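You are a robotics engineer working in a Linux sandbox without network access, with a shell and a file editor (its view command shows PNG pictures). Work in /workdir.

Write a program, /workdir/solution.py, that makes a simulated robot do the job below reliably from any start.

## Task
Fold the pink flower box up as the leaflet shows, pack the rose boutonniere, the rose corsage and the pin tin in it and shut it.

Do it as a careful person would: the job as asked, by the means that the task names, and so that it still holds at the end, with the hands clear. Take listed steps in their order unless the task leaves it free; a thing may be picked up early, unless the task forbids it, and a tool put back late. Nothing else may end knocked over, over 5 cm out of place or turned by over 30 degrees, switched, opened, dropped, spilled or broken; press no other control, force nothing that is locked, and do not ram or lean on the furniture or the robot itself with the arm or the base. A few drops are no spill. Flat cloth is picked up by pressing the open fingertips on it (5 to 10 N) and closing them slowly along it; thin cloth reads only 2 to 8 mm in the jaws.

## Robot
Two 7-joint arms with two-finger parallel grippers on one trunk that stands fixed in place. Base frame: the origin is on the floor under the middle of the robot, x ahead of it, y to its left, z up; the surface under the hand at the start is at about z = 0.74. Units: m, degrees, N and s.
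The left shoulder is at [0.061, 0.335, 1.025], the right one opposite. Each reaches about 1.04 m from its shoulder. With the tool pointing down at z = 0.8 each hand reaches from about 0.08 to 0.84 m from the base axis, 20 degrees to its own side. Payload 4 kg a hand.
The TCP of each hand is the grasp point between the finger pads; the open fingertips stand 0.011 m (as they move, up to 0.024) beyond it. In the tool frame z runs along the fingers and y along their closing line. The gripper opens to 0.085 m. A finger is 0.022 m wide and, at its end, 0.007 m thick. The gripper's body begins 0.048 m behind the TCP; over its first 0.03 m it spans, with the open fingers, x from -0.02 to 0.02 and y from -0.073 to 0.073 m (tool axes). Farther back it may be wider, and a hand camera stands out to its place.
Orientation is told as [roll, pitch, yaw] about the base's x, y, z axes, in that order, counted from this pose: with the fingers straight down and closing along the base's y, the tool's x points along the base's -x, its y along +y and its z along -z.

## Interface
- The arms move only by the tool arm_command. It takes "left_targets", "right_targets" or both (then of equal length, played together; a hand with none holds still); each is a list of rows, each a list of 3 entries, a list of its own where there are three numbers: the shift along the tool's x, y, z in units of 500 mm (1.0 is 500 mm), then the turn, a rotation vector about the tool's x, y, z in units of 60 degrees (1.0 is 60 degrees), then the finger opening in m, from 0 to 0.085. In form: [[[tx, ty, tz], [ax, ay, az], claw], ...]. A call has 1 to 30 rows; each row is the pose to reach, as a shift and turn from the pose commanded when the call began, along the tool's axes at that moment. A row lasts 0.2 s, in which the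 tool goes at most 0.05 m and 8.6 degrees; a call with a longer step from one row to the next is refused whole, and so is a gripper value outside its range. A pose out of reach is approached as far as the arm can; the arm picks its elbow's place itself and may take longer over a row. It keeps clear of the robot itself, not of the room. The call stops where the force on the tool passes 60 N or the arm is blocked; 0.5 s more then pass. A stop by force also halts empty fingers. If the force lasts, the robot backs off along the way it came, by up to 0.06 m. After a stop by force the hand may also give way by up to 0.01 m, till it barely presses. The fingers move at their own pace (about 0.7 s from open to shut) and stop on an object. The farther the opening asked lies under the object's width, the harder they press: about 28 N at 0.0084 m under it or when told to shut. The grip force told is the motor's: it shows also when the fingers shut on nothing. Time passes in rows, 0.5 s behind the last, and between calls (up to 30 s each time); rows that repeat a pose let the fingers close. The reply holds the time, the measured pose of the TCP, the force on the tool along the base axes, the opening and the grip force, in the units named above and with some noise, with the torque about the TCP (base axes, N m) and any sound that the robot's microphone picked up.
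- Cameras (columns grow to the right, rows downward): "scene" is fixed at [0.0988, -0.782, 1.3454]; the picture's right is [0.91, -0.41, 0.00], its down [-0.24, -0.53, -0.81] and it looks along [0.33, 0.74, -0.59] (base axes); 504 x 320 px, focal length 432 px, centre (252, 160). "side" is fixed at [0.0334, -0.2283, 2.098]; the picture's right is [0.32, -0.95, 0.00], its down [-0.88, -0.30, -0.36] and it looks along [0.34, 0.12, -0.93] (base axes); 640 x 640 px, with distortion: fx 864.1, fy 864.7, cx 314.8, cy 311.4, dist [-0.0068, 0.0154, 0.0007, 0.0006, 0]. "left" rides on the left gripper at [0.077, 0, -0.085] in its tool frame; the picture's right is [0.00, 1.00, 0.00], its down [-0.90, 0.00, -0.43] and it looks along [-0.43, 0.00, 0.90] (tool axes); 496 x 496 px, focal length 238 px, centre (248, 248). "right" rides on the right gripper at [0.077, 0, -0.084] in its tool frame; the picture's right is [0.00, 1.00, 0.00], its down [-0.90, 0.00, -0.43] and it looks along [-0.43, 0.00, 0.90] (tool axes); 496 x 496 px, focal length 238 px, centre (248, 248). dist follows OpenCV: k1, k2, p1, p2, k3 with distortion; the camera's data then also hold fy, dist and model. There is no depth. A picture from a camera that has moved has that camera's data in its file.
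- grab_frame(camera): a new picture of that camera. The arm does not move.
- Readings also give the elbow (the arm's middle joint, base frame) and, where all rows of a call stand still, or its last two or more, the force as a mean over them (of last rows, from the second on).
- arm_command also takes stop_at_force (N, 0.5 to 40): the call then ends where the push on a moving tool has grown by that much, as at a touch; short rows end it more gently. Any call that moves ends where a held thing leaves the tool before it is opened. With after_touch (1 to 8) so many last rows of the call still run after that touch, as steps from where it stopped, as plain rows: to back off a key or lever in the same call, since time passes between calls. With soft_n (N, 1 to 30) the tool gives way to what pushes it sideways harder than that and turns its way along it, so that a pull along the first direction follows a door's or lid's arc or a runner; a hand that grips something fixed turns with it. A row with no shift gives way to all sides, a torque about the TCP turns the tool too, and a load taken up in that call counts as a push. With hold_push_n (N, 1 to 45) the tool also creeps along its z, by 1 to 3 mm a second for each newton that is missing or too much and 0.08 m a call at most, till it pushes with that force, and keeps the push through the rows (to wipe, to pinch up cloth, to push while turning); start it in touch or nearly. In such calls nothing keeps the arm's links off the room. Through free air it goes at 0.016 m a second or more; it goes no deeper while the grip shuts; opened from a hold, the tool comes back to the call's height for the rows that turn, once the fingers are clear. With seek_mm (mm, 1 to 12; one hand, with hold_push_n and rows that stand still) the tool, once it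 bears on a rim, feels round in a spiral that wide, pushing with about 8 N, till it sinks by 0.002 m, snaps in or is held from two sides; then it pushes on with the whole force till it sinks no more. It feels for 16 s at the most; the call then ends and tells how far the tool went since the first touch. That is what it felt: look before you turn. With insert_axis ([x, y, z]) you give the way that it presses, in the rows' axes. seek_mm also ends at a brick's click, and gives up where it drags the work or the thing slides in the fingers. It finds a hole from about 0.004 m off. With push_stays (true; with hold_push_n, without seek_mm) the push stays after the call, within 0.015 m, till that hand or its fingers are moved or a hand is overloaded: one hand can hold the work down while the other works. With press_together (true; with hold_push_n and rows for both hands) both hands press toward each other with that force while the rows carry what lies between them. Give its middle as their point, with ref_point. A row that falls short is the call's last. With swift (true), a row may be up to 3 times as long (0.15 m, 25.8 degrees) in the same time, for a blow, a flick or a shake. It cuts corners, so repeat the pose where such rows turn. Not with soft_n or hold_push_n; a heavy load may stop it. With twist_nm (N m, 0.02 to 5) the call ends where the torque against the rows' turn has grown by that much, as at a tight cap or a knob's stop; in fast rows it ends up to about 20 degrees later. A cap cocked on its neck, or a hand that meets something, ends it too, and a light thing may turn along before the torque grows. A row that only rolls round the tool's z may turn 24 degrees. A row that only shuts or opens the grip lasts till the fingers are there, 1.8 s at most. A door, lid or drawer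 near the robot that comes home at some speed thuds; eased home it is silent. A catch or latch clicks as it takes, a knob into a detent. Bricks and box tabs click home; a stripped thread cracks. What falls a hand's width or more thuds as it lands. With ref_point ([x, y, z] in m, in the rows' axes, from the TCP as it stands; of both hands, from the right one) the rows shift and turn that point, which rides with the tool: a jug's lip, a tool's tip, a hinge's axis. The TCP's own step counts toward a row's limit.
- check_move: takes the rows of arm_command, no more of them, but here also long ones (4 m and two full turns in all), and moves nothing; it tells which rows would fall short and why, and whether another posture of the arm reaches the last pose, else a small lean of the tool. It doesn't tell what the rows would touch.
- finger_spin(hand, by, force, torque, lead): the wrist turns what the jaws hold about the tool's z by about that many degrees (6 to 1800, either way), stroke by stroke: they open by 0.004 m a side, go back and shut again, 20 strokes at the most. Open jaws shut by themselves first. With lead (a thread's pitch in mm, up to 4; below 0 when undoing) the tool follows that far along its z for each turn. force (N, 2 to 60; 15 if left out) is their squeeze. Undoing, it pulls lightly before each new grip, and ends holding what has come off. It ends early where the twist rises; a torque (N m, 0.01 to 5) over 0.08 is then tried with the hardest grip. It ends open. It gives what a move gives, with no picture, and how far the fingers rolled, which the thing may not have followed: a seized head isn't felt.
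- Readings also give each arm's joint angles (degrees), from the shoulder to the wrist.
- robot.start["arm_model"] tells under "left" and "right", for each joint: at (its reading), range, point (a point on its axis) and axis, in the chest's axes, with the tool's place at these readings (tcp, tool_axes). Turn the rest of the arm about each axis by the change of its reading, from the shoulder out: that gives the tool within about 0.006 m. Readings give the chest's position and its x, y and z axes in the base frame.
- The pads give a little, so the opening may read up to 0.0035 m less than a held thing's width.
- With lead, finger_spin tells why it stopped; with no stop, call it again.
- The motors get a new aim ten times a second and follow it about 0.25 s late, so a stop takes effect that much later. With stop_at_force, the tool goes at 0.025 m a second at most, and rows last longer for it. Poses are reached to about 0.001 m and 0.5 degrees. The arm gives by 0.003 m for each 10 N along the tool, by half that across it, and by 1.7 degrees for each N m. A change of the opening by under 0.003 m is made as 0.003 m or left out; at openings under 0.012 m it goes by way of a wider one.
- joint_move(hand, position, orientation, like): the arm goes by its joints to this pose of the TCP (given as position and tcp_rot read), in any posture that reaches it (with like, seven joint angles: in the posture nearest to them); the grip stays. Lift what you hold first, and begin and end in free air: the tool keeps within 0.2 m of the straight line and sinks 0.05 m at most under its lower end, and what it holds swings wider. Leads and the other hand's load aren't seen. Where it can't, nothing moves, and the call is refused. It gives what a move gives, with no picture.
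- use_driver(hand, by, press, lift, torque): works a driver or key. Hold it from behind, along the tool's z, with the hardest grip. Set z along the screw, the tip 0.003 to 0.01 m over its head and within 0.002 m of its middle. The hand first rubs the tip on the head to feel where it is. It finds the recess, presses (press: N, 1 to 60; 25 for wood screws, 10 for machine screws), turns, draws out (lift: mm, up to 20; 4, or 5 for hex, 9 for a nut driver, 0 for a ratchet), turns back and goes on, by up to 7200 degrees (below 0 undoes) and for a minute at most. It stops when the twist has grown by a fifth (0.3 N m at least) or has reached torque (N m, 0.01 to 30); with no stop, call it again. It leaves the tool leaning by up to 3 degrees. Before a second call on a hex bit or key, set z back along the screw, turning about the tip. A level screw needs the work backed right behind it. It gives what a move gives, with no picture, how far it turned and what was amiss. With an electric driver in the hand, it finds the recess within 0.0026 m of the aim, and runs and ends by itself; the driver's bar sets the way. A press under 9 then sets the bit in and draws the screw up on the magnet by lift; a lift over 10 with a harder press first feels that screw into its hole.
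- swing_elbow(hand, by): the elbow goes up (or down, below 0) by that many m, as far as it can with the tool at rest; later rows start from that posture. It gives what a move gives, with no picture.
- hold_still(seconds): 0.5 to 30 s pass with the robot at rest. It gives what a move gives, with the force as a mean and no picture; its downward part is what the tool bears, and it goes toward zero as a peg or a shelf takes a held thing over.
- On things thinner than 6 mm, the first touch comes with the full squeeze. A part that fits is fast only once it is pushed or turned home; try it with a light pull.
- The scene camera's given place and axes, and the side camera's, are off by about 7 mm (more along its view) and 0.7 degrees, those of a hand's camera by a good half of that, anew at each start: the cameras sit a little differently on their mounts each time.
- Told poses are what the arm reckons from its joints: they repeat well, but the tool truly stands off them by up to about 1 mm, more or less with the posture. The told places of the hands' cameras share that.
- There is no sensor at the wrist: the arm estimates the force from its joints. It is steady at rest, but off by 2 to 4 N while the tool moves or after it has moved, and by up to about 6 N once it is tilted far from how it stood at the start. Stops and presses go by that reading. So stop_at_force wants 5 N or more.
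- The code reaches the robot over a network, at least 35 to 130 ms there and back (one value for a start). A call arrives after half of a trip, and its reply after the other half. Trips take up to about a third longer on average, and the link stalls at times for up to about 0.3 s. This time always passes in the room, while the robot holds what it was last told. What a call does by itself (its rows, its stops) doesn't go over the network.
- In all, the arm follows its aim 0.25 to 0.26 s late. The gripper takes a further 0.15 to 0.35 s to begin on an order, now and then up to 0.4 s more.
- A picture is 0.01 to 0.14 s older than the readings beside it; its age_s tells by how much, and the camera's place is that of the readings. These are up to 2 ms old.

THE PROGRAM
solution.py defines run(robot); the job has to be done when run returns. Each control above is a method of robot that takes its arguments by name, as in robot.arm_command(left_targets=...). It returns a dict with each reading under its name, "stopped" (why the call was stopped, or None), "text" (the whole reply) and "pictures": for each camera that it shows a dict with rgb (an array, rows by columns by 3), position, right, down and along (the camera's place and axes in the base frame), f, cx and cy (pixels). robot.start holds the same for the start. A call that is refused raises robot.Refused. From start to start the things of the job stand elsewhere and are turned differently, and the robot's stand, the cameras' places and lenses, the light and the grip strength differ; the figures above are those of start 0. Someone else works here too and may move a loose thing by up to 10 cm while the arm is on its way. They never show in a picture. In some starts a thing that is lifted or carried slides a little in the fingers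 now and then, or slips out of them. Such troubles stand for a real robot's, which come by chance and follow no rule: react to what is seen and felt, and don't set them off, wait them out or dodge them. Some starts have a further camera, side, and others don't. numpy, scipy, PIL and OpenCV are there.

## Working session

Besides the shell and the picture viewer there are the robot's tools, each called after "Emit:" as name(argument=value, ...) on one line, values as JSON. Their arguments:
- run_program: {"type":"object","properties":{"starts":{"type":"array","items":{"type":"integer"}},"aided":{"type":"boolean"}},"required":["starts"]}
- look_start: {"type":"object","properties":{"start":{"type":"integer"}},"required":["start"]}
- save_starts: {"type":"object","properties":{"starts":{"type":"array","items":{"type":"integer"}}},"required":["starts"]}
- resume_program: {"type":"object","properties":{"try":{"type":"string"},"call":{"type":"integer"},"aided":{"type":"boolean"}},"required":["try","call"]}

Start 0 reads:
t: 0.0
left_position: [0.4508, 0.0887, 1.0354]
left_tcp_rot: [0.0, 0.0, 0.1]
left_wrist_force: [0.0, 0.0, 0.0]
left_torque: [0.0, 0.0, 0.0]
left_finger_gap: 0.0853
left_grasp_force: 0.0
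left_joint angles: [14.1, 23.8, -26.6, 81.0, 10.6, 77.7, 138.9]
left_elbow: [0.223, 0.295, 1.4109]
right_position: [0.4353, -0.3251, 1.0814]
right_tcp_rot: [0.0, 0.0, 0.0]
right_wrist_force: [0.0, 0.0, 0.0]
right_torque: [0.0, 0.0, 0.0]
right_finger_gap: 0.0853
right_grasp_force: 0.0
right_joint angles: [122.0, -36.5, 81.2, 91.8, 36.1, 93.7, 139.7]
right_elbow: [0.1999, -0.5321, 1.367]
chest position: [0.0002, 0.0001, 1.0249]
chest axes: [[1.0, 0.0004, 0.0], [-0.0004, 1.0, 0.0], [0.0, 0.0, 1.0]]
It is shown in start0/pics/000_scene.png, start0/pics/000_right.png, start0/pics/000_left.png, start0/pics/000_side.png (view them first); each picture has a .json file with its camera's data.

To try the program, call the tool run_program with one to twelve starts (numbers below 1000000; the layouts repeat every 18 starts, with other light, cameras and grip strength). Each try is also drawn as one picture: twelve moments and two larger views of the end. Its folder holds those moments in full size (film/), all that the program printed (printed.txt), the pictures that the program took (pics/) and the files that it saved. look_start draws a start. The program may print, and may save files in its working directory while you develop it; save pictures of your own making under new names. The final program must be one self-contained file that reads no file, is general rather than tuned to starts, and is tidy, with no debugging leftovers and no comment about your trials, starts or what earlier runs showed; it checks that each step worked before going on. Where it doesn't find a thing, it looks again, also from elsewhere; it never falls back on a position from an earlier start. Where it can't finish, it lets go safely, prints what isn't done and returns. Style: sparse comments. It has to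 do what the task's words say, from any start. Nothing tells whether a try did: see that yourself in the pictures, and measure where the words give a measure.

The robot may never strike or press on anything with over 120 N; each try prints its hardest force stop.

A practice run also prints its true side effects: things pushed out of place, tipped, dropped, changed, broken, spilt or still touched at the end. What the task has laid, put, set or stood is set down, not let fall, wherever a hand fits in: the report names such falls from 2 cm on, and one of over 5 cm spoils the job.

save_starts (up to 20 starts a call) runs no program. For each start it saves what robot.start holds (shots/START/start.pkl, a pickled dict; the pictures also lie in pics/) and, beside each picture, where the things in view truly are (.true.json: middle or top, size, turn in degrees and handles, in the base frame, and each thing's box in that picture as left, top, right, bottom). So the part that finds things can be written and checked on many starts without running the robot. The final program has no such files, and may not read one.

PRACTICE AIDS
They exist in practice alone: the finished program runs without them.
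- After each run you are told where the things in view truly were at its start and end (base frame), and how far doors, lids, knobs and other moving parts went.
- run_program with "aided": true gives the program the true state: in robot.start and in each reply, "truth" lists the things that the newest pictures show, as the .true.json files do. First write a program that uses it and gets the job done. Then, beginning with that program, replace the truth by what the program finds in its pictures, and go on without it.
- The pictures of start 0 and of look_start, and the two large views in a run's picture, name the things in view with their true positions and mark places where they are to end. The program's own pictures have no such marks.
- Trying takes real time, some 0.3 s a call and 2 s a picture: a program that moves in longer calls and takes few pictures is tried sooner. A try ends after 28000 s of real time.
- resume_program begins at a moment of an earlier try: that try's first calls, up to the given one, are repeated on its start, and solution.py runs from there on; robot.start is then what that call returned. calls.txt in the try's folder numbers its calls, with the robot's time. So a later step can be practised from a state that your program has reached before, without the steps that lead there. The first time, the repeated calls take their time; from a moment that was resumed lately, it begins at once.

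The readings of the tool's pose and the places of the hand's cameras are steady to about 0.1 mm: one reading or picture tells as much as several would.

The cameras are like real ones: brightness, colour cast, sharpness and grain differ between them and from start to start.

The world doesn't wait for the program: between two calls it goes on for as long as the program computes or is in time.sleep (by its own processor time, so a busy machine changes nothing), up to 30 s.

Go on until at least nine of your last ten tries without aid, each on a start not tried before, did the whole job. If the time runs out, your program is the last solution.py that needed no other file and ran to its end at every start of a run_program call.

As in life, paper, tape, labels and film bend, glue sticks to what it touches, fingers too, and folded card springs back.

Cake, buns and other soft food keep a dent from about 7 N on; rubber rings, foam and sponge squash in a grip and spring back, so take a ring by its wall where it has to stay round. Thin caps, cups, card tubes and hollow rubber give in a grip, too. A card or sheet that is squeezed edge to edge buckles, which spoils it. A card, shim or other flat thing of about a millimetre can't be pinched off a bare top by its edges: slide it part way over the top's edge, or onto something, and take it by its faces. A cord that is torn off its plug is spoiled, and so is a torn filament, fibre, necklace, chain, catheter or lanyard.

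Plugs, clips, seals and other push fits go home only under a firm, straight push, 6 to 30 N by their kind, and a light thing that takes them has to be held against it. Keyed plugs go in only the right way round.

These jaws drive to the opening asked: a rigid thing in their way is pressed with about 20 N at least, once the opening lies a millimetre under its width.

```bash
cd /workdir; ls -laR . | head -50; for f in start0/pics/*.json; do echo $f; cat $f; echo; done; nproc; free -g
```

```text
.:
total 16
drwxr-xr-x  4 agent agent 4096 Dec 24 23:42 .
drwxr-xr-x 22 root  root  4096 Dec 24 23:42 ..
drwxr-xr-x  2 agent agent 4096 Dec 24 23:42 pics
drwxr-xr-x  3 agent agent 4096 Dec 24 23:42 start0

./pics:
total 8
drwxr-xr-x 2 agent agent 4096 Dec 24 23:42 .
drwxr-xr-x 4 agent agent 4096 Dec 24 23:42 ..

./start0:
total 12
drwxr-xr-x 3 agent agent 4096 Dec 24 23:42 .
drwxr-xr-x 4 agent agent 4096 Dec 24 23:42 ..
drwxr-xr-x 2 agent agent 4096 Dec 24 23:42 pics

./start0/pics:
total 1404
drwxr-xr-x 2 agent agent   4096 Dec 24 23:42 .
drwxr-xr-x 3 agent agent   4096 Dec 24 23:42 ..
-rw-r--r-- 1 agent agent    193 Jan  1  1970 000_left.json
-rw-r--r-- 1 agent agent 332076 Jan  1  1970 000_left.png
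-rw-r--r-- 1 agent agent    194 Jan  1  1970 000_right.json
-rw-r--r-- 1 agent agent 324691 Jan  1  1970 000_right.png
-rw-r--r-- 1 agent agent    198 Jan  1  1970 000_scene.json
-rw-r--r-- 1 agent agent 255609 Jan  1  1970 000_scene.png
-rw-r--r-- 1 agent agent    274 Jan  1  1970 000_side.json
-rw-r--r-- 1 agent agent 489270 Jan  1  1970 000_side.png
start0/pics/000_left.json
{"position": [0.3736, 0.0884, 1.1197], "right": [-0.0017, 1.0, -0.0], "down": [0.9022, 0.0016, 0.4313], "along": [0.4313, 0.0007, -0.9022], "f": 238.4, "cx": 248.0, "cy": 248.0, "age_s": 0.033}
start0/pics/000_right.json
{"position": [0.3582, -0.3252, 1.1661], "right": [-0.0, 1.0, 0.0006], "down": [0.9016, -0.0003, 0.4324], "along": [0.4324, 0.0005, -0.9016], "f": 238.4, "cx": 248.0, "cy": 248.0, "age_s": 0.053}
start0/pics/000_scene.json
{"position": [0.0988, -0.782, 1.3454], "right": [0.9129, -0.4083, 0.0], "down": [-0.2392, -0.5347, -0.8105], "along": [0.3309, 0.7398, -0.5858], "f": 431.9, "cx": 252.0, "cy": 160.0, "age_s": 0.091}
start0/pics/000_side.json
{"position": [0.0334, -0.2283, 2.098], "right": [0.3237, -0.9462, 0.0], "down": [-0.8837, -0.3023, -0.3572], "along": [0.338, 0.1156, -0.934], "f": 864.1, "cx": 314.8, "cy": 311.4, "fy": 864.7, "dist": [-0.0068, 0.0154, 0.0007, 0.0006, 0], "model": "radial", "age_s": 0.066}
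2
               total        used        free      shared  buff/cache   available
Mem:               3           0           3           0           0           3
Swap:              0           0           0
```

View /workdir/start0/pics/000_scene.png

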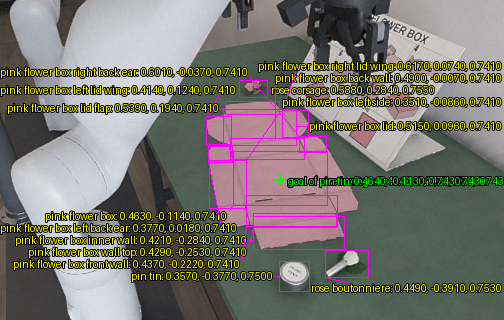

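View /workdir/start0/pics/000_side.png

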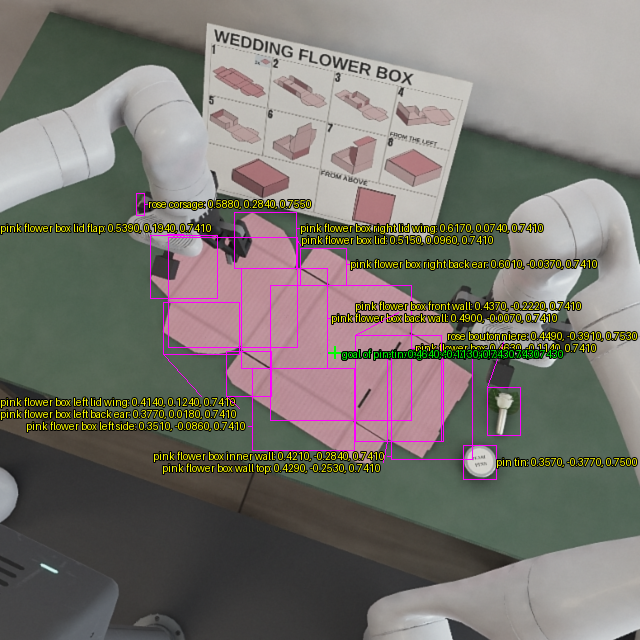

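View /workdir/start0/pics/000_left.png

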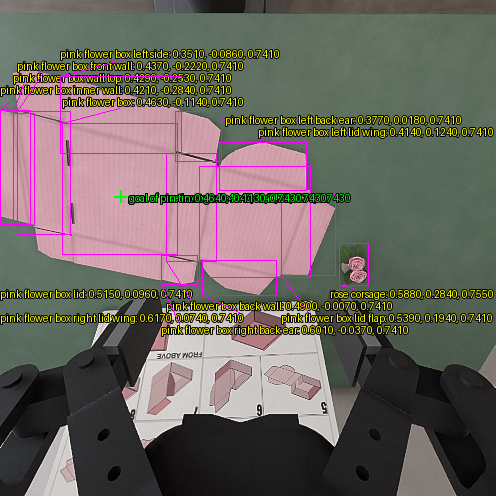

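View /workdir/start0/pics/000_right.png

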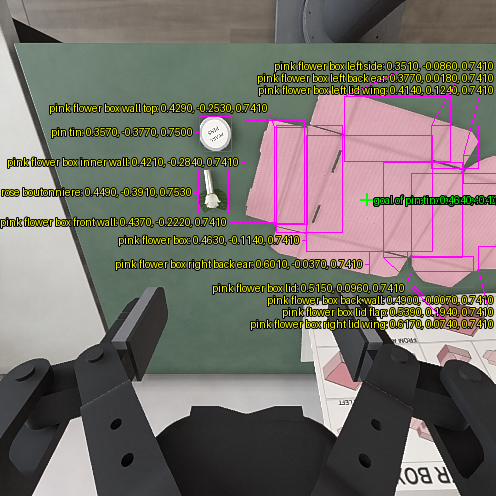

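Emit:
save_starts(starts=[0,1,2,3,4,5,6,7,8,9,10,11,12,13,14,15,16,17])

```text
shots/0: start.pkl, pics/000_scene.true.json, pics/000_right.true.json, pics/000_left.true.json, pics/000_side.true.json
shots/1: start.pkl, pics/000_scene.true.json, pics/000_right.true.json, pics/000_left.true.json, pics/000_side.true.json
shots/2: start.pkl, pics/000_scene.true.json, pics/000_right.true.json, pics/000_left.true.json, pics/000_side.true.json
shots/3: start.pkl, pics/000_scene.true.json, pics/000_right.true.json, pics/000_left.true.json, pics/000_side.true.json
shots/4: start.pkl, pics/000_scene.true.json, pics/000_right.true.json, pics/000_left.true.json, pics/000_side.true.json
shots/5: start.pkl, pics/000_scene.true.json, pics/000_right.true.json, pics/000_left.true.json, pics/000_side.true.json
shots/6: start.pkl, pics/000_scene.true.json, pics/000_right.true.json, pics/000_left.true.json, pics/000_side.true.json
shots/7: start.pkl, pics/000_scene.true.json, pics/000_right.true.json, pics/000_left.true.json, pics/000_side.true.json
shots/8: start.pkl, pics/000_scene.true.json, pics/000_right.true.json, pics/000_left.true.json, pics/000_side.true.json
shots/9: start.pkl, pics/000_scene.true.json, pics/000_right.true.json, pics/000_left.true.json, pics/000_side.true.json
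shots/10: start.pkl, pics/000_scene.true.json, pics/000_right.true.json, pics/000_left.true.json, pics/000_side.true.json
shots/11: start.pkl, pics/000_scene.true.json, pics/000_right.true.json, pics/000_left.true.json, pics/000_side.true.json
shots/12: start.pkl, pics/000_scene.true.json, pics/000_right.true.json, pics/000_left.true.json, pics/000_side.true.json
shots/13: start.pkl, pics/000_scene.true.json, pics/000_right.true.json, pics/000_left.true.json, pics/000_side.true.json
shots/14: start.pkl, pics/000_scene.true.json, pics/000_right.true.json, pics/000_left.true.json, pics/000_side.true.json
shots/15: start.pkl, pics/000_scene.true.json, pics/000_right.true.json, pics/000_left.true.json, pics/000_side.true.json
shots/16: start.pkl, pics/000_scene.true.json, pics/000_right.true.json, pics/000_left.true.json, pics/000_side.true.json
shots/17: start.pkl, pics/000_scene.true.json, pics/000_right.true.json, pics/000_left.true.json, pics/000_side.true.json
```

```bash
cd /workdir; ls shots/0 shots/0/pics; cat shots/0/pics/000_side.true.json; python3 -c "
import pickle
d=pickle.load(open('shots/0/start.pkl','rb'))
for k,v in d.items():
    if k=='pictures':
        for c,p in v.items(): print(c,{kk:(vv if kk!='rgb' else vv.shape) for kk,vv in p.items()})
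    else: print(k,v)
"; python3 -V; pip list 2>/dev/null
```

```text
shots/0:
pics
start.pkl

shots/0/pics:
000_left.json
000_left.png
000_left.true.json
000_right.json
000_right.png
000_right.true.json
000_scene.json
000_scene.png
000_scene.true.json
000_side.json
000_side.png
000_side.true.json
{"time_s": 0.0, "things": [{"name": "pink flower box", "centre": [0.463, -0.114, 0.741], "size": [0.173, 0.163, 0.003], "yaw": -14.0, "tilt": 0, "foot_top_z": [0.74, 0.743], "box": [270, 285, 411, 420]}, {"name": "rose boutonniere", "centre": [0.449, -0.391, 0.753], "size": [0.077, 0.053, 0.031], "yaw": 7.0, "tilt": 3, "foot_top_z": [0.736, 0.771], "box": [487, 387, 520, 435]}, {"name": "pink flower box inside", "top": [0.464, -0.113, 0.743], "size": [0.146, 0.126], "yaw": -14.0}, {"name": "rose corsage", "centre": [0.588, 0.284, 0.755], "size": [0.09, 0.046, 0.029], "yaw": 21.0, "tilt": 0, "foot_top_z": [0.74, 0.769], "box": [136, 193, 144, 215]}, {"name": "pin tin", "centre": [0.357, -0.377, 0.75], "size": [0.05, 0.05, 0.02], "yaw": -62.0, "tilt": 0, "foot_top_z": [0.74, 0.76], "box": [463, 445, 496, 479]}, {"name": "pink flower box left lid wing", "centre": [0.414, 0.124, 0.741], "handles": [[0.399, 0.143, 0.741]], "moves": "turns", "axis": [0.24, 0.97, 0.0], "pivot": [0.435, 0.116, 0.741], "now": 0.0, "shut_open": [90.0, 0.0], "box": [163, 302, 239, 354]}, {"name": "pink flower box lid", "centre": [0.515, 0.096, 0.741], "moves": "turns", "axis": [0.97, -0.24, 0.0], "pivot": [0.497, 0.021, 0.741], "now": 0.0, "shut_open": [90.0, 0.0], "box": [168, 237, 297, 347]}, {"name": "pink flower box left back ear", "centre": [0.377, 0.018, 0.741], "handles": [[0.393, 0.037, 0.741]], "moves": "turns", "axis": [0.97, -0.24, 0.0], "pivot": [0.369, -0.01, 0.741], "now": 0.0, "shut_open":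 [90.0, 0.0], "box": [226, 351, 271, 396]}, {"name": "pink flower box back wall", "centre": [0.49, -0.007, 0.741], "moves": "turns", "axis": [0.97, -0.24, 0.0], "pivot": [0.483, -0.035, 0.741], "now": -0.0, "shut_open": [90.0, 0.0], "box": [241, 268, 327, 368]}, {"name": "pink flower box lid flap", "centre": [0.539, 0.194, 0.741], "handles": [[0.543, 0.211, 0.741]], "moves": "turns", "axis": [0.97, -0.24, 0.0], "pivot": [0.533, 0.17, 0.741], "now": 0.0, "shut_open": [90.0, 0.0], "box": [150, 235, 217, 298]}, {"name": "pink flower box right lid wing", "centre": [0.617, 0.074, 0.741], "handles": [[0.64, 0.083, 0.741]], "moves": "turns", "axis": [-0.24, -0.97, 0.0], "pivot": [0.595, 0.076, 0.741], "now": 0.0, "shut_open": [90.0, 0.0], "box": [234, 212, 296, 268]}, {"name": "pink flower box inner wall", "centre": [0.421, -0.284, 0.741], "handles": [[0.416, -0.304, 0.741]], "moves": "turns", "axis": [-0.97, 0.24, 0.0], "pivot": [0.428, -0.256, 0.741], "now": -0.0, "shut_open": [90.0, 0.0], "box": [391, 356, 472, 459]}, {"name": "pink flower box wall top", "centre": [0.429, -0.253, 0.741], "moves": "turns", "axis": [-0.97, 0.24, 0.0], "pivot": [0.43, -0.25, 0.741], "now": -0.0, "shut_open": [90.0, 0.0], "box": [387, 354, 443, 441]}, {"name": "pink flower box right back ear", "centre": [0.601, -0.037, 0.741], "handles": [[0.602, -0.014, 0.741]], "moves": "turns", "axis": [0.97, -0.24, 0.0], "pivot": [0.595, -0.066, 0.741], "now": 0.0, "shut_open": [90.0, 0.0], "box": [300, 248, 346, 285]}, {"name": "pink flower box front wall", "centre": [0.437, -0.222, 0.741], "moves": "turns", "axis": [-0.97, 0.24, 0.0], "pivot": [0.444, -0.193, 0.741], "now": -0.0, "shut_open": [90.0, 0.0], "box": [355, 335, 441, 441]}, {"name": "pink flower box left side", "centre": [0.351, -0.086, 0.741],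 "moves": "turns", "axis": [0.24, 0.97, 0.0], "pivot": [0.379, -0.093, 0.741], "now": -0.0, "shut_open": [90.0, 0.0], "box": [252, 368, 354, 450]}]}stopped None
text t: 0.0
left_position: [0.4508, 0.0887, 1.0354]
left_tcp_rot: [0.0, 0.0, 0.1]
left_wrist_force: [0.0, 0.0, 0.0]
left_torque: [0.0, 0.0, 0.0]
left_finger_gap: 0.0853
left_grasp_force: 0.0
left_joint angles: [14.1, 23.8, -26.6, 81.0, 10.6, 77.7, 138.9]
left_elbow: [0.223, 0.295, 1.4109]
right_position: [0.4353, -0.3251, 1.0814]
right_tcp_rot: [0.0, 0.0, 0.0]
right_wrist_force: [0.0, 0.0, 0.0]
right_torque: [0.0, 0.0, 0.0]
right_finger_gap: 0.0853
right_grasp_force: 0.0
right_joint angles: [122.0, -36.5, 81.2, 91.8, 36.1, 93.7, 139.7]
right_elbow: [0.1999, -0.5321, 1.367]
chest position: [0.0002, 0.0001, 1.0249]
chest axes: [[1.0, 0.0004, 0.0], [-0.0004, 1.0, 0.0], [0.0, 0.0, 1.0]]
t 0.0
left_position [0.4508, 0.0887, 1.0354]
left_tcp_rot [0.0, 0.0, 0.1]
left_wrist_force [0.0, 0.0, 0.0]
left_torque [0.0, 0.0, 0.0]
left_finger_gap 0.0853
left_grasp_force 0.0
left_joint angles [14.1, 23.8, -26.6, 81.0, 10.6, 77.7, 138.9]
left_elbow [0.223, 0.295, 1.4109]
right_position [0.4353, -0.3251, 1.0814]
right_tcp_rot [0.0, 0.0, 0.0]
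right_wrist_force [0.0, 0.0, 0.0]
right_torque [0.0, 0.0, 0.0]
right_finger_gap 0.0853
right_grasp_force 0.0
right_joint angles [122.0, -36.5, 81.2, 91.8, 36.1, 93.7, 139.7]
right_elbow [0.1999, -0.5321, 1.367]
chest position [0.0002, 0.0001, 1.0249]
chest axes [[1.0, 0.0004, 0.0], [-0.0004, 1.0, 0.0], [0.0, 0.0, 1.0]]
scene {'position': array([ 0.0988, -0.782 ,  1.3454]), 'right': array([ 0.9129, -0.4083,  0.    ]), 'down': array([-0.2392, -0.5347, -0.8105]), 'along': array([ 0.3309,  0.7398, -0.5858]), 'f': 431.9, 'cx': 252.0, 'cy': 160.0, 'age_s': 0.091, 'rgb': (320, 504, 3)}
right {'position': array([ 0.3582, -0.3252,  1.1661]), 'right': array([-0.e+00,  1.e+00,  6.e-04]), 'down': array([ 9.016e-01, -3.000e-04,  4.324e-01]), 'along': array([ 4.324e-01,  5.000e-04, -9.016e-01]), 'f': 238.4, 'cx': 248.0, 'cy': 248.0, 'age_s': 0.053, 'rgb': (496, 496, 3)}
left {'position': array([0.3736, 0.0884, 1.1197]), 'right': array([-0.0017,  1.    , -0.    ]), 'down': array([0.9022, 0.0016, 0.4313]), 'along': array([ 4.313e-01,  7.000e-04, -9.022e-01]), 'f': 238.4, 'cx': 248.0, 'cy': 248.0, 'age_s': 0.033, 'rgb': (496, 496, 3)}
side {'position': array([ 0.0334, -0.2283,  2.098 ]), 'right': array([ 0.3237, -0.9462,  0.    ]), 'down': array([-0.8837, -0.3023, -0.3572]), 'along': array([ 0.338 ,  0.1156, -0.934 ]), 'f': 864.1, 'cx': 314.8, 'cy': 311.4, 'fy': 864.7, 'dist': array([-0.0068,  0.0154,  0.0007,  0.0006,  0.    ]), 'model': 'radial', 'age_s': 0.066, 'rgb': (640, 640, 3)}
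arm_model {'left': {'at': [14.09, 23.78, -26.58, 81.05, 10.62, 77.68, 138.94], 'range': [[-175.0, 175.0], [-126.0, 126.0], [-175.0, 175.0], [2.0, 145.0], [-175.0, 175.0], [-117.0, 117.0], [-175.0, 175.0]], 'point': [[0.06, 0.33, -0.1284], [0.0613, 0.3352, 0.0], [0.1452, 0.3207, 0.1925], [0.2235, 0.2952, 0.3862], [0.3733, 0.1568, 0.3427], [0.4513, 0.0887, 0.3201], [0.4511, 0.0886, 0.1526]], 'axis': [[0.0, 0.0, -1.0], [0.2434, 0.9699, 0.0], [0.3912, -0.0982, 0.9151], [0.6148, 0.7678, -0.1804], [0.7374, -0.6407, -0.2139], [0.6558, 0.7549, -0.0004], [-0.0007, 0.0, -1.0]], 'slides': [False, False, False, False, False, False, False], 'tcp': [0.451, 0.0886, 0.0106], 'tool_axes': [[-1.0, -0.0013, 0.0007], [-0.0013, 1.0, 0.0], [-0.0007, 0.0, -1.0]]}, 'right': {'at': [122.04, -36.53, 81.17, 91.84, 36.12, 93.7, 139.72], 'range': [[-175.0, 175.0], [-126.0, 126.0], [-175.0, 175.0], [2.0, 145.0], [-175.0, 175.0], [-117.0, 117.0], [-175.0, 175.0]], 'point': [[0.06, -0.33, -0.1284], [0.0646, -0.3272, 0.0], [0.1364, -0.4299, 0.169], [0.1993, -0.5323, 0.3418], [0.3546, -0.3942, 0.3592], [0.4351, -0.3257, 0.3662], [0.4352, -0.3255, 0.1987]], 'axis': [[0.0, 0.0, 1.0], [-0.8476, -0.5306, 0.0], [-0.3158, 0.5046, -0.8035], [-0.5514, 0.5916, 0.5882], [-0.7616, -0.6447, -0.0655], [-0.6461, 0.7633, 0.0], [-0.0008, -0.0006, 1.0]], 'slides': [False, False, False, False, False, False, False], 'tcp': [0.4353, -0.3254, 0.0567], 'tool_axes': [[-1.0, 0.0005, -0.0008], [0.0005, 1.0, 0.0006], [0.0008, 0.0006, -1.0]]}}
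Python 3.13.15
```

View /workdir/shots/0/pics/000_side.png

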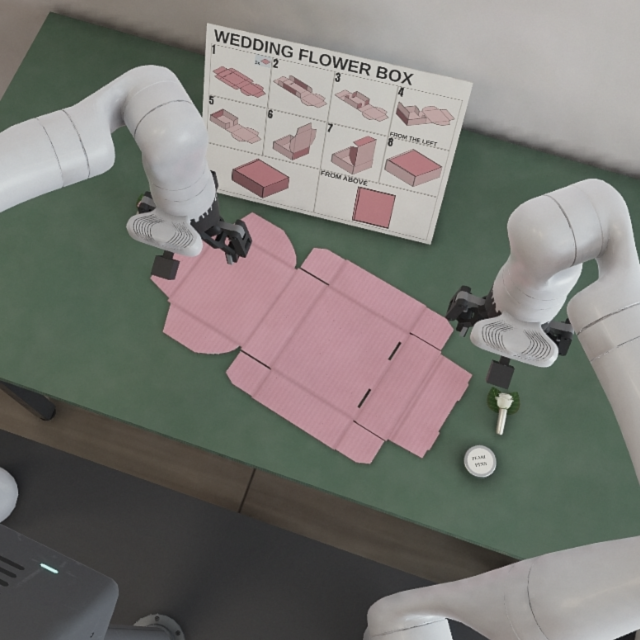

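```bash
cd /workdir; python3 -c "
import json,glob,os
from PIL import Image
ims=[]
for s in range(18):
    T={}
    for f in glob.glob(f'shots/{s}/pics/*.true.json'):
        for t in json.load(open(f))['things']: T[t['name']]=t
    print(s,[ (n,T[n].get('centre'),T[n].get('size'),T[n].get('yaw')) for n in ['pink flower box','rose boutonniere','rose corsage','pin tin'] if n in T], [n for n in T if 'flower box' not in n and n not in ['rose boutonniere','rose corsage','pin tin']])
    ims.append(Image.open(f'shots/{s}/pics/000_side.png').resize((426,426)))
for k in range(2):
    W=Image.new('RGB',(426*3,426*3))
    for i in range(9): W.paste(ims[k*9+i],((i%3)*426,(i//3)*426))
    W.save(f'/tmp/m{k}.png')
"
```

```text
0 [('pink flower box', [0.463, -0.114, 0.741], [0.173, 0.163, 0.003], -14.0), ('rose boutonniere', [0.449, -0.391, 0.753], [0.077, 0.053, 0.031], 7.0), ('rose corsage', [0.588, 0.284, 0.755], [0.09, 0.046, 0.029], 21.0), ('pin tin', [0.357, -0.377, 0.75], [0.05, 0.05, 0.02], -62.0)] []
1 [('pink flower box', [0.556, 0.029, 0.741], [0.173, 0.163, 0.003], -14.0), ('rose boutonniere', [0.534, -0.244, 0.753], [0.077, 0.053, 0.031], -16.0), ('rose corsage', [0.67, 0.513, 0.755], [0.09, 0.046, 0.029], -107.0), ('pin tin', [0.437, -0.273, 0.75], [0.05, 0.05, 0.02], -149.0)] []
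2 [('pink flower box', [0.525, 0.008, 0.741], [0.173, 0.163, 0.003], -142.0), ('rose boutonniere', [0.529, -0.336, 0.753], [0.077, 0.053, 0.031], 21.0), ('rose corsage', [0.582, 0.376, 0.755], [0.09, 0.046, 0.029], -154.0), ('pin tin', [0.44, -0.34, 0.75], [0.05, 0.05, 0.02], 4.0)] []
3 [('pink flower box', [0.612, -0.086, 0.741], [0.173, 0.163, 0.003], 3.0), ('rose boutonniere', [0.614, -0.345, 0.753], [0.077, 0.053, 0.031], 2.0), ('rose corsage', [0.554, 0.343, 0.755], [0.09, 0.046, 0.029], -42.0), ('pin tin', [0.463, -0.372, 0.75], [0.05, 0.05, 0.02], -98.0)] []
4 [('pink flower box', [0.4, -0.045, 0.741], [0.173, 0.163, 0.003], -1.0), ('rose boutonniere', [0.478, -0.348, 0.753], [0.077, 0.053, 0.031], 6.0), ('rose corsage', [0.573, 0.391, 0.755], [0.09, 0.046, 0.029], 154.0), ('pin tin', [0.27, -0.434, 0.75], [0.05, 0.05, 0.02], -97.0)] []
5 [('pink flower box', [0.374, 0.155, 0.741], [0.173, 0.163, 0.003], -166.0), ('rose boutonniere', [0.636, -0.195, 0.753], [0.077, 0.053, 0.031], -22.0), ('rose corsage', [0.452, 0.417, 0.755], [0.09, 0.046, 0.029], 20.0), ('pin tin', [0.405, -0.307, 0.75], [0.05, 0.05, 0.02], -27.0)] []
6 [('pink flower box', [0.377, -0.125, 0.741], [0.173, 0.163, 0.003], 19.0), ('rose boutonniere', [0.381, -0.398, 0.753], [0.077, 0.053, 0.031], -16.0), ('rose corsage', [0.657, 0.313, 0.755], [0.09, 0.046, 0.029], 104.0), ('pin tin', [0.47, -0.344, 0.75], [0.05, 0.05, 0.02], 8.0)] []
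7 [('pink flower box', [0.395, -0.091, 0.741], [0.173, 0.163, 0.003], -32.0), ('rose boutonniere', [0.52, -0.277, 0.753], [0.077, 0.053, 0.031], -28.0), ('rose corsage', [0.495, 0.359, 0.755], [0.09, 0.046, 0.029], 99.0), ('pin tin', [0.37, -0.368, 0.75], [0.05, 0.05, 0.02], -1.0)] []
8 [('pink flower box', [0.411, -0.052, 0.741], [0.173, 0.163, 0.003], 0.0), ('rose boutonniere', [0.519, -0.305, 0.753], [0.077, 0.053, 0.031], 22.0), ('rose corsage', [0.341, 0.386, 0.755], [0.09, 0.046, 0.029], -78.0), ('pin tin', [0.298, -0.32, 0.75], [0.05, 0.05, 0.02], -146.0)] []
9 [('pink flower box', [0.34, -0.202, 0.741], [0.173, 0.163, 0.003], -13.0), ('rose boutonniere', [0.489, -0.494, 0.753], [0.077, 0.053, 0.031], -27.0), ('rose corsage', [0.322, 0.243, 0.755], [0.09, 0.046, 0.029], 139.0), ('pin tin', [0.586, -0.463, 0.75], [0.05, 0.05, 0.02], 84.0)] []
10 [('pink flower box', [0.511, -0.169, 0.741], [0.173, 0.163, 0.003], -22.0), ('rose boutonniere', [0.711, -0.424, 0.753], [0.077, 0.053, 0.031], 2.0), ('rose corsage', [0.557, 0.231, 0.755], [0.09, 0.046, 0.029], 80.0), ('pin tin', [0.562, -0.546, 0.75], [0.05, 0.05, 0.02], -27.0)] []
11 [('pink flower box', [0.562, -0.049, 0.741], [0.173, 0.163, 0.003], 9.0), ('rose boutonniere', [0.561, -0.289, 0.753], [0.077, 0.053, 0.031], -17.0), ('rose corsage', [0.566, 0.363, 0.755], [0.09, 0.046, 0.029], 153.0), ('pin tin', [0.578, -0.418, 0.75], [0.05, 0.05, 0.02], 82.0)] []
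12 [('pink flower box', [0.418, 0.051, 0.741], [0.173, 0.163, 0.003], 161.0), ('rose boutonniere', [0.586, -0.239, 0.753], [0.077, 0.053, 0.031], -26.0), ('rose corsage', [0.457, 0.427, 0.755], [0.09, 0.046, 0.029], -67.0), ('pin tin', [0.352, -0.442, 0.75], [0.05, 0.05, 0.02], -124.0)] []
13 [('pink flower box', [0.437, -0.073, 0.741], [0.173, 0.163, 0.003], 8.0), ('rose boutonniere', [0.556, -0.389, 0.753], [0.077, 0.053, 0.031], -29.0), ('rose corsage', [0.459, 0.35, 0.755], [0.09, 0.046, 0.029], -93.0), ('pin tin', [0.297, -0.38, 0.75], [0.05, 0.05, 0.02], 111.0)] []
14 [('pink flower box', [0.579, -0.064, 0.741], [0.173, 0.163, 0.003], 23.0), ('rose boutonniere', [0.45, -0.332, 0.753], [0.077, 0.053, 0.031], -33.0), ('rose corsage', [0.554, 0.435, 0.755], [0.09, 0.046, 0.029], 76.0), ('pin tin', [0.627, -0.435, 0.75], [0.05, 0.05, 0.02], -116.0)] []
15 [('pink flower box', [0.567, -0.056, 0.741], [0.173, 0.163, 0.003], 18.0), ('rose boutonniere', [0.558, -0.303, 0.753], [0.077, 0.053, 0.031], -5.0), ('rose corsage', [0.78, 0.219, 0.755], [0.09, 0.046, 0.029], 145.0), ('pin tin', [0.452, -0.349, 0.75], [0.05, 0.05, 0.02], 57.0)] []
16 [('pink flower box', [0.527, 0.234, 0.741], [0.173, 0.163, 0.003], 153.0), ('rose boutonniere', [0.594, -0.198, 0.753], [0.077, 0.053, 0.031], 19.0), ('rose corsage', [0.446, 0.52, 0.755], [0.09, 0.046, 0.029], -28.0), ('pin tin', [0.499, -0.212, 0.75], [0.05, 0.05, 0.02], 31.0)] []
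17 [('pink flower box', [0.61, 0.078, 0.741], [0.173, 0.163, 0.003], -174.0), ('rose boutonniere', [0.724, -0.297, 0.753], [0.077, 0.053, 0.031], -3.0), ('rose corsage', [0.718, 0.47, 0.755], [0.09, 0.046, 0.029], -47.0), ('pin tin', [0.8, -0.382, 0.75], [0.05, 0.05, 0.02], 141.0)] []
```

View /tmp/m0.png

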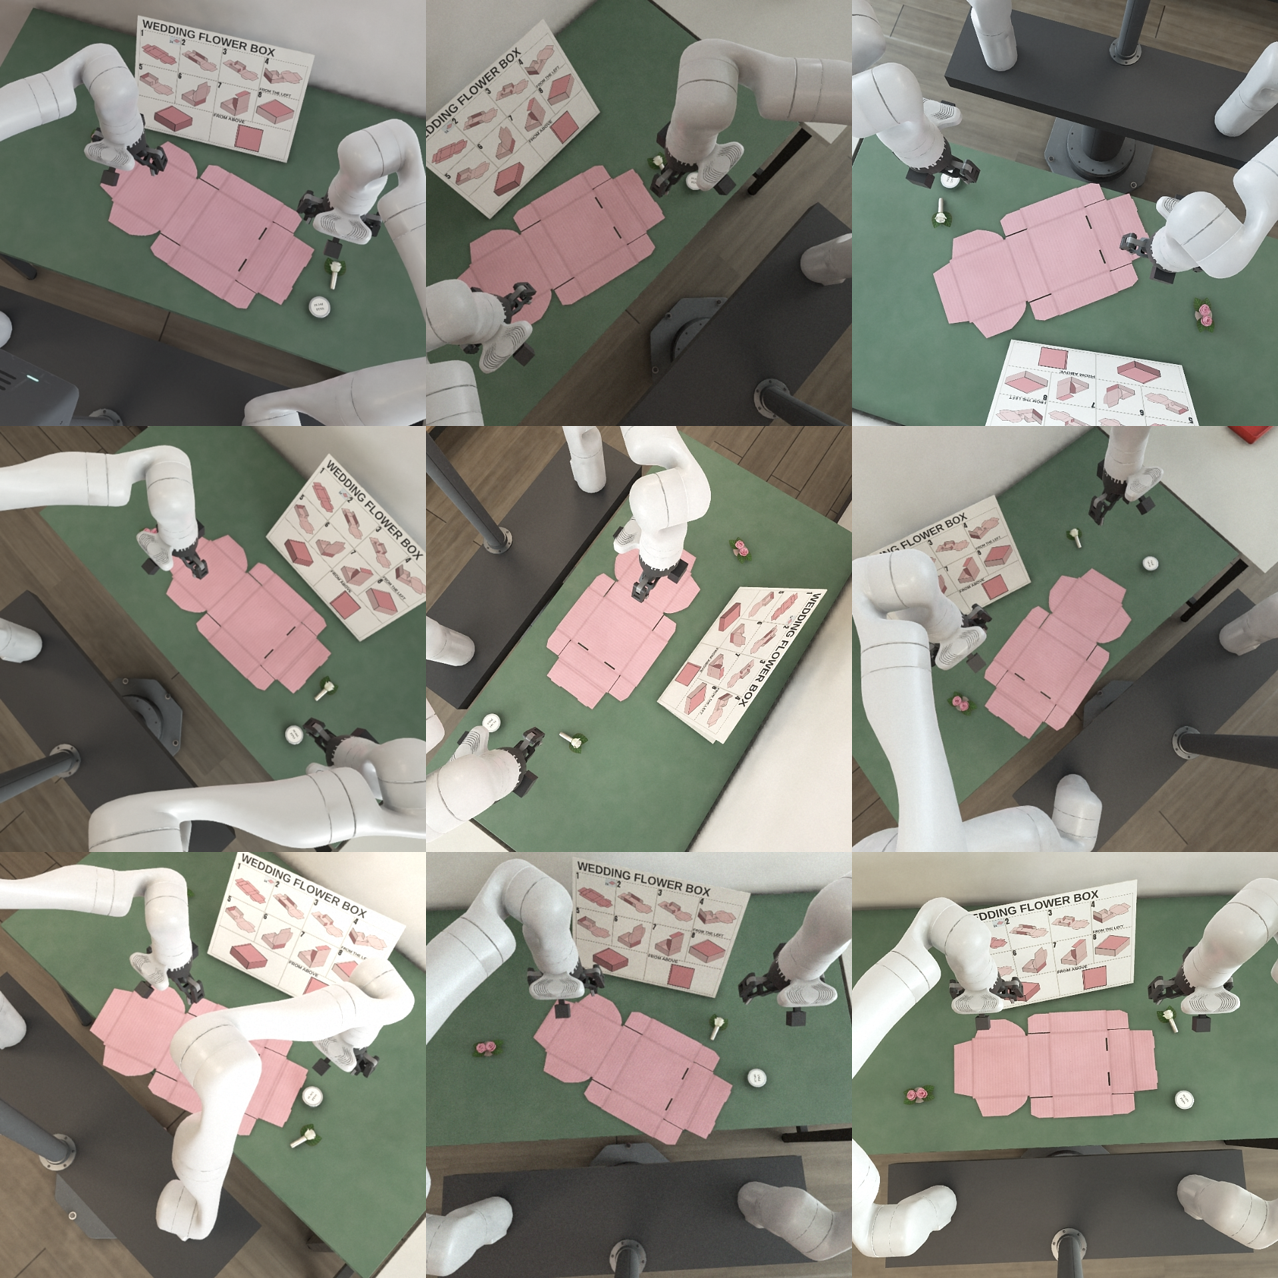

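View /tmp/m1.png

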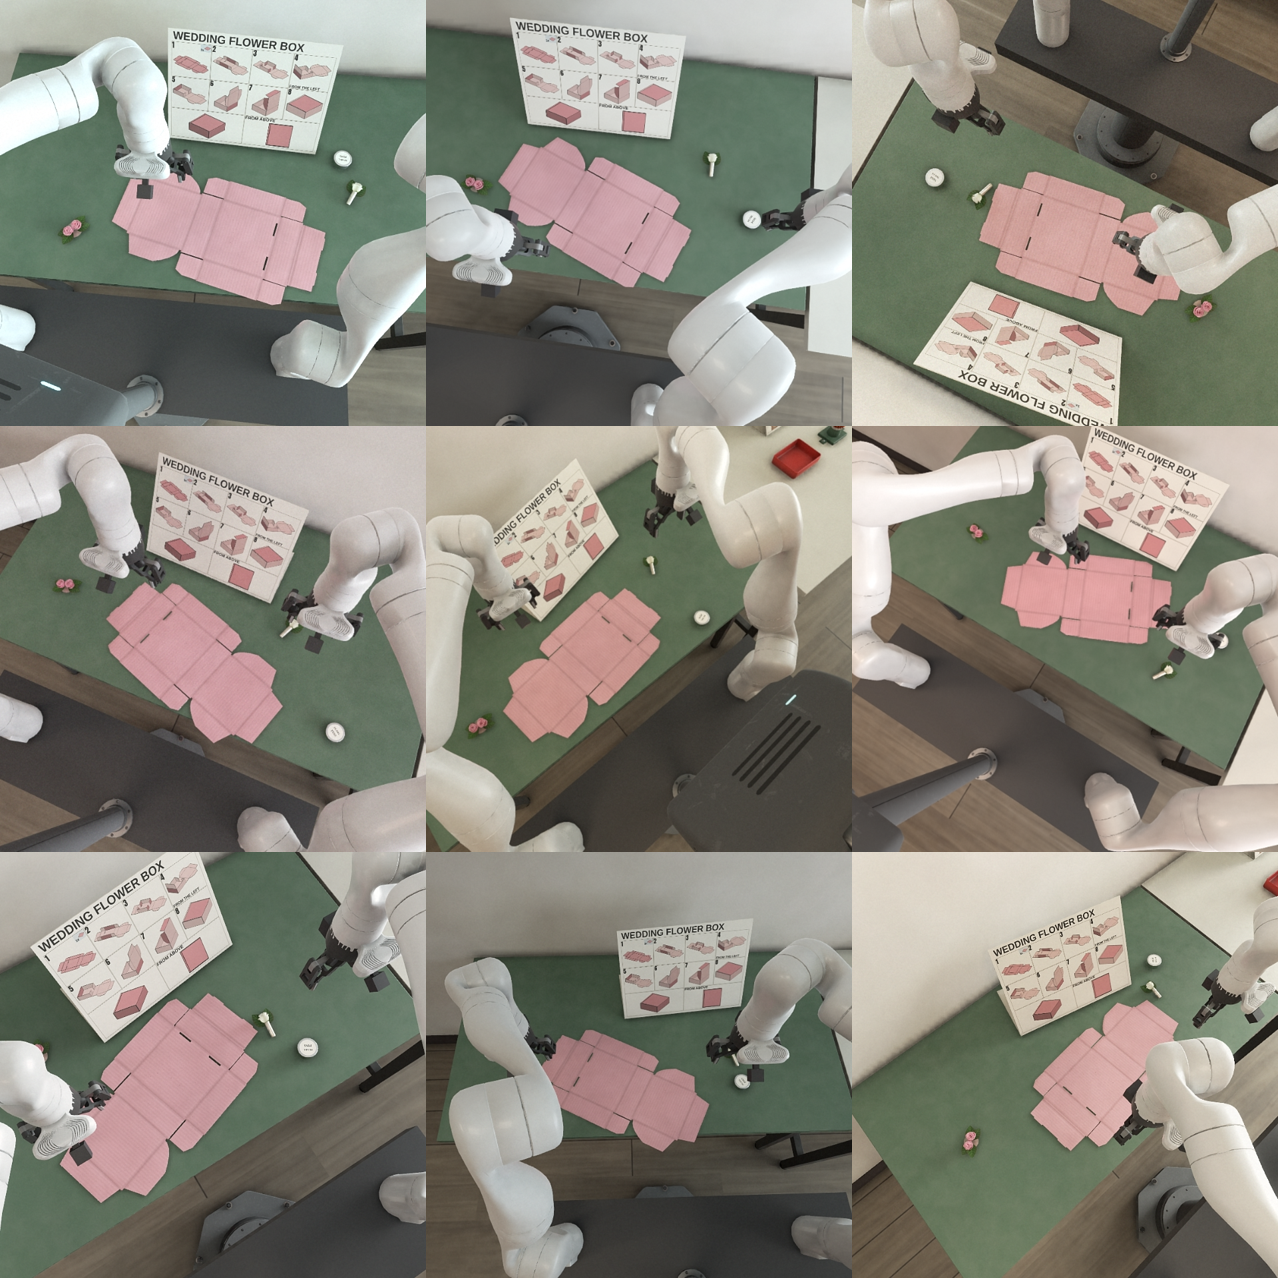

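```bash
mkdir -p /workdir/dev; cd /workdir; cat > dev/base.py <<'EOF'
import math
import numpy as np
import cv2
from scipy.spatial.transform import Rotation as Rot

DOWN = np.diag([-1.0, 1.0, -1.0])


def rot(axis, deg):
    axis = np.asarray(axis, float)
    return Rot.from_rotvec(axis / np.linalg.norm(axis) * math.radians(deg)).as_matrix()


def from_rpy(rpy):
    return Rot.from_euler("xyz", rpy, degrees=True).as_matrix() @ DOWN


def to_rpy(R):
    return Rot.from_matrix(R @ DOWN).as_euler("xyz", degrees=True)


def turn_between(Ra, Rb):
    return math.degrees(Rot.from_matrix(Ra.T @ Rb).magnitude())


class Arms:
    def __init__(self, robot):
        self.robot = robot
        self.last = robot.start
        self.cmd = {h: self.pose(h) for h in ("left", "right")}
        self.claw = {h: min(0.085, self.last[h + "_finger_gap"]) for h in ("left", "right")}

    def pose(self, h):
        return np.array(self.last[h + "_position"], float), from_rpy(self.last[h + "_tcp_rot"])

    def dense(self, h, way, step, turn):
        p, R = self.cmd[h]
        claw = self.claw[h]
        out = []
        for w in way:
            q, S = np.asarray(w[0], float), w[1]
            c = w[2] if len(w) > 2 and w[2] is not None else claw
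            rv = Rot.from_matrix(R.T @ S).as_rotvec()
            n = max(1, math.ceil(np.linalg.norm(q - p) / step - 1e-6), math.ceil(math.degrees(np.linalg.norm(rv)) / turn - 1e-6))
            for i in range(1, n + 1):
                out.append((p + (q - p) * i / n, R @ Rot.from_rotvec(rv * i / n).as_matrix(), c))
            p, R, claw = q, S, c
        return out

    def rows(self, h, poses):
        p, R = self.cmd[h]
        return [[(R.T @ (q - p) / 0.5).tolist(), (Rot.from_matrix(R.T @ S).as_rotvec() / math.radians(60)).tolist(), float(c)] for q, S, c in poses]

    def move(self, step=0.04, turn=8.0, opts=None, **ways):
        paths = {h: self.dense(h, w, step, turn) for h, w in ways.items() if w}
        n = max(len(v) for v in paths.values())
        for h, v in paths.items():
            v += [v[-1]] * (n - len(v))
        for i in range(0, n, 30):
            args = {h + "_targets": self.rows(h, v[i:i + 30]) for h, v in paths.items()}
            self.last = self.robot.arm_command(**args, **(opts or {}))
            for h, v in paths.items():
                q, S, c = v[i:i + 30][-1]
                self.claw[h] = c
                self.cmd[h] = self.pose(h) if self.last["stopped"] else (q, S)
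            if self.last["stopped"]:
                break
        return self.last
EOF
cat > dev/t1.py <<'EOF'
def run(robot):
    A = Arms(robot)
    from PIL import Image
    def snap(c, name):
        r = robot.grab_frame(camera=c)
        print(r.keys(), r['text'])
        Image.fromarray(r['pictures'][c]['rgb']).save(name + '.png')
    r = A.move(left=[([0.4, 0.3, 1.05], from_rpy([0, 0, 0]))], right=[([0.62, -0.12, 0.95], from_rpy([0, -35, 0]))])
    print(r['text'], r.keys(), list(r['pictures']))
    snap('right', 'leaf1')
    r = A.move(right=[([0.70, -0.12, 0.98], from_rpy([0, -15, 0]))])
    print(r['text'])
    snap('right', 'leaf2')
    r = A.move(right=[([0.5, -0.12, 0.98], from_rpy([0, -15, 0]))])
    r = A.move(right=[([0.5, -0.12, 0.85], from_rpy([0, 25, 0]))])
    snap('right', 'blank1')
    r = A.move(right=[([0.5, -0.25, 0.82], from_rpy([0, 25, 0]))])
    snap('right', 'blank2')
    r = A.move(right=[([0.55, 0.1, 0.85], from_rpy([0, 25, 0]))], left=[([0.4, 0.45, 1.05], from_rpy([0, 0, 0]))])
    snap('right', 'blank3')
EOF
cat dev/base.py dev/t1.py > solution.py
python3 - <<'EOF'
import pickle, numpy as np
d=pickle.load(open('/workdir/shots/0/start.pkl','rb'))
p=d['pictures']['side']
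for u,v in [(207,195),(432,243)]:
    r=p['along']+p['right']*(u-p['cx'])/p['f']+p['down']*(v-p['cy'])/p['f']
    print(p['position']+r*(0.74-p['position'][2])/r[2])
EOF
```

```text
[0.6721083  0.19228214 0.74      ]
[ 0.71089052 -0.21151643  0.74      ]
```

```bash
cd /workdir; cat > dev/t1.py <<'EOF'
def run(robot):
    A = Arms(robot)
    from PIL import Image
    def snap(c, name):
        r = robot.grab_frame(camera=c)
        Image.fromarray(r['pictures'][c]['rgb']).save(name + '.png')
    r = A.move(left=[([0.4, 0.45, 1.05], from_rpy([0, 0, 0]))], right=[([0.6, -0.12, 0.92], from_rpy([0, -25, 0]))])
    print(r['text'], r.keys(), list(r['pictures']))
    snap('right', 'leaf1')
    r = A.move(right=[([0.68, -0.12, 0.84], from_rpy([0, -25, 0]))], opts=dict(stop_at_force=8))
    print(r['text'])
    snap('right', 'leaf2')
    r = A.move(right=[([0.66, 0.07, 0.84], from_rpy([0, -25, 0]))], opts=dict(stop_at_force=8))
    print(r['text'])
    snap('right', 'leaf3')
    r = A.move(right=[([0.5, -0.12, 0.85], from_rpy([0, 25, 0]))])
    snap('right', 'blank1')
    r = A.move(right=[([0.45, -0.25, 0.82], from_rpy([0, 25, 0]))])
    snap('right', 'blank2')
    r = A.move(right=[([0.55, 0.1, 0.85], from_rpy([0, 25, 0]))])
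    snap('right', 'blank3')
EOF
cat dev/base.py dev/t1.py > solution.py
```

```text
(no output)
```

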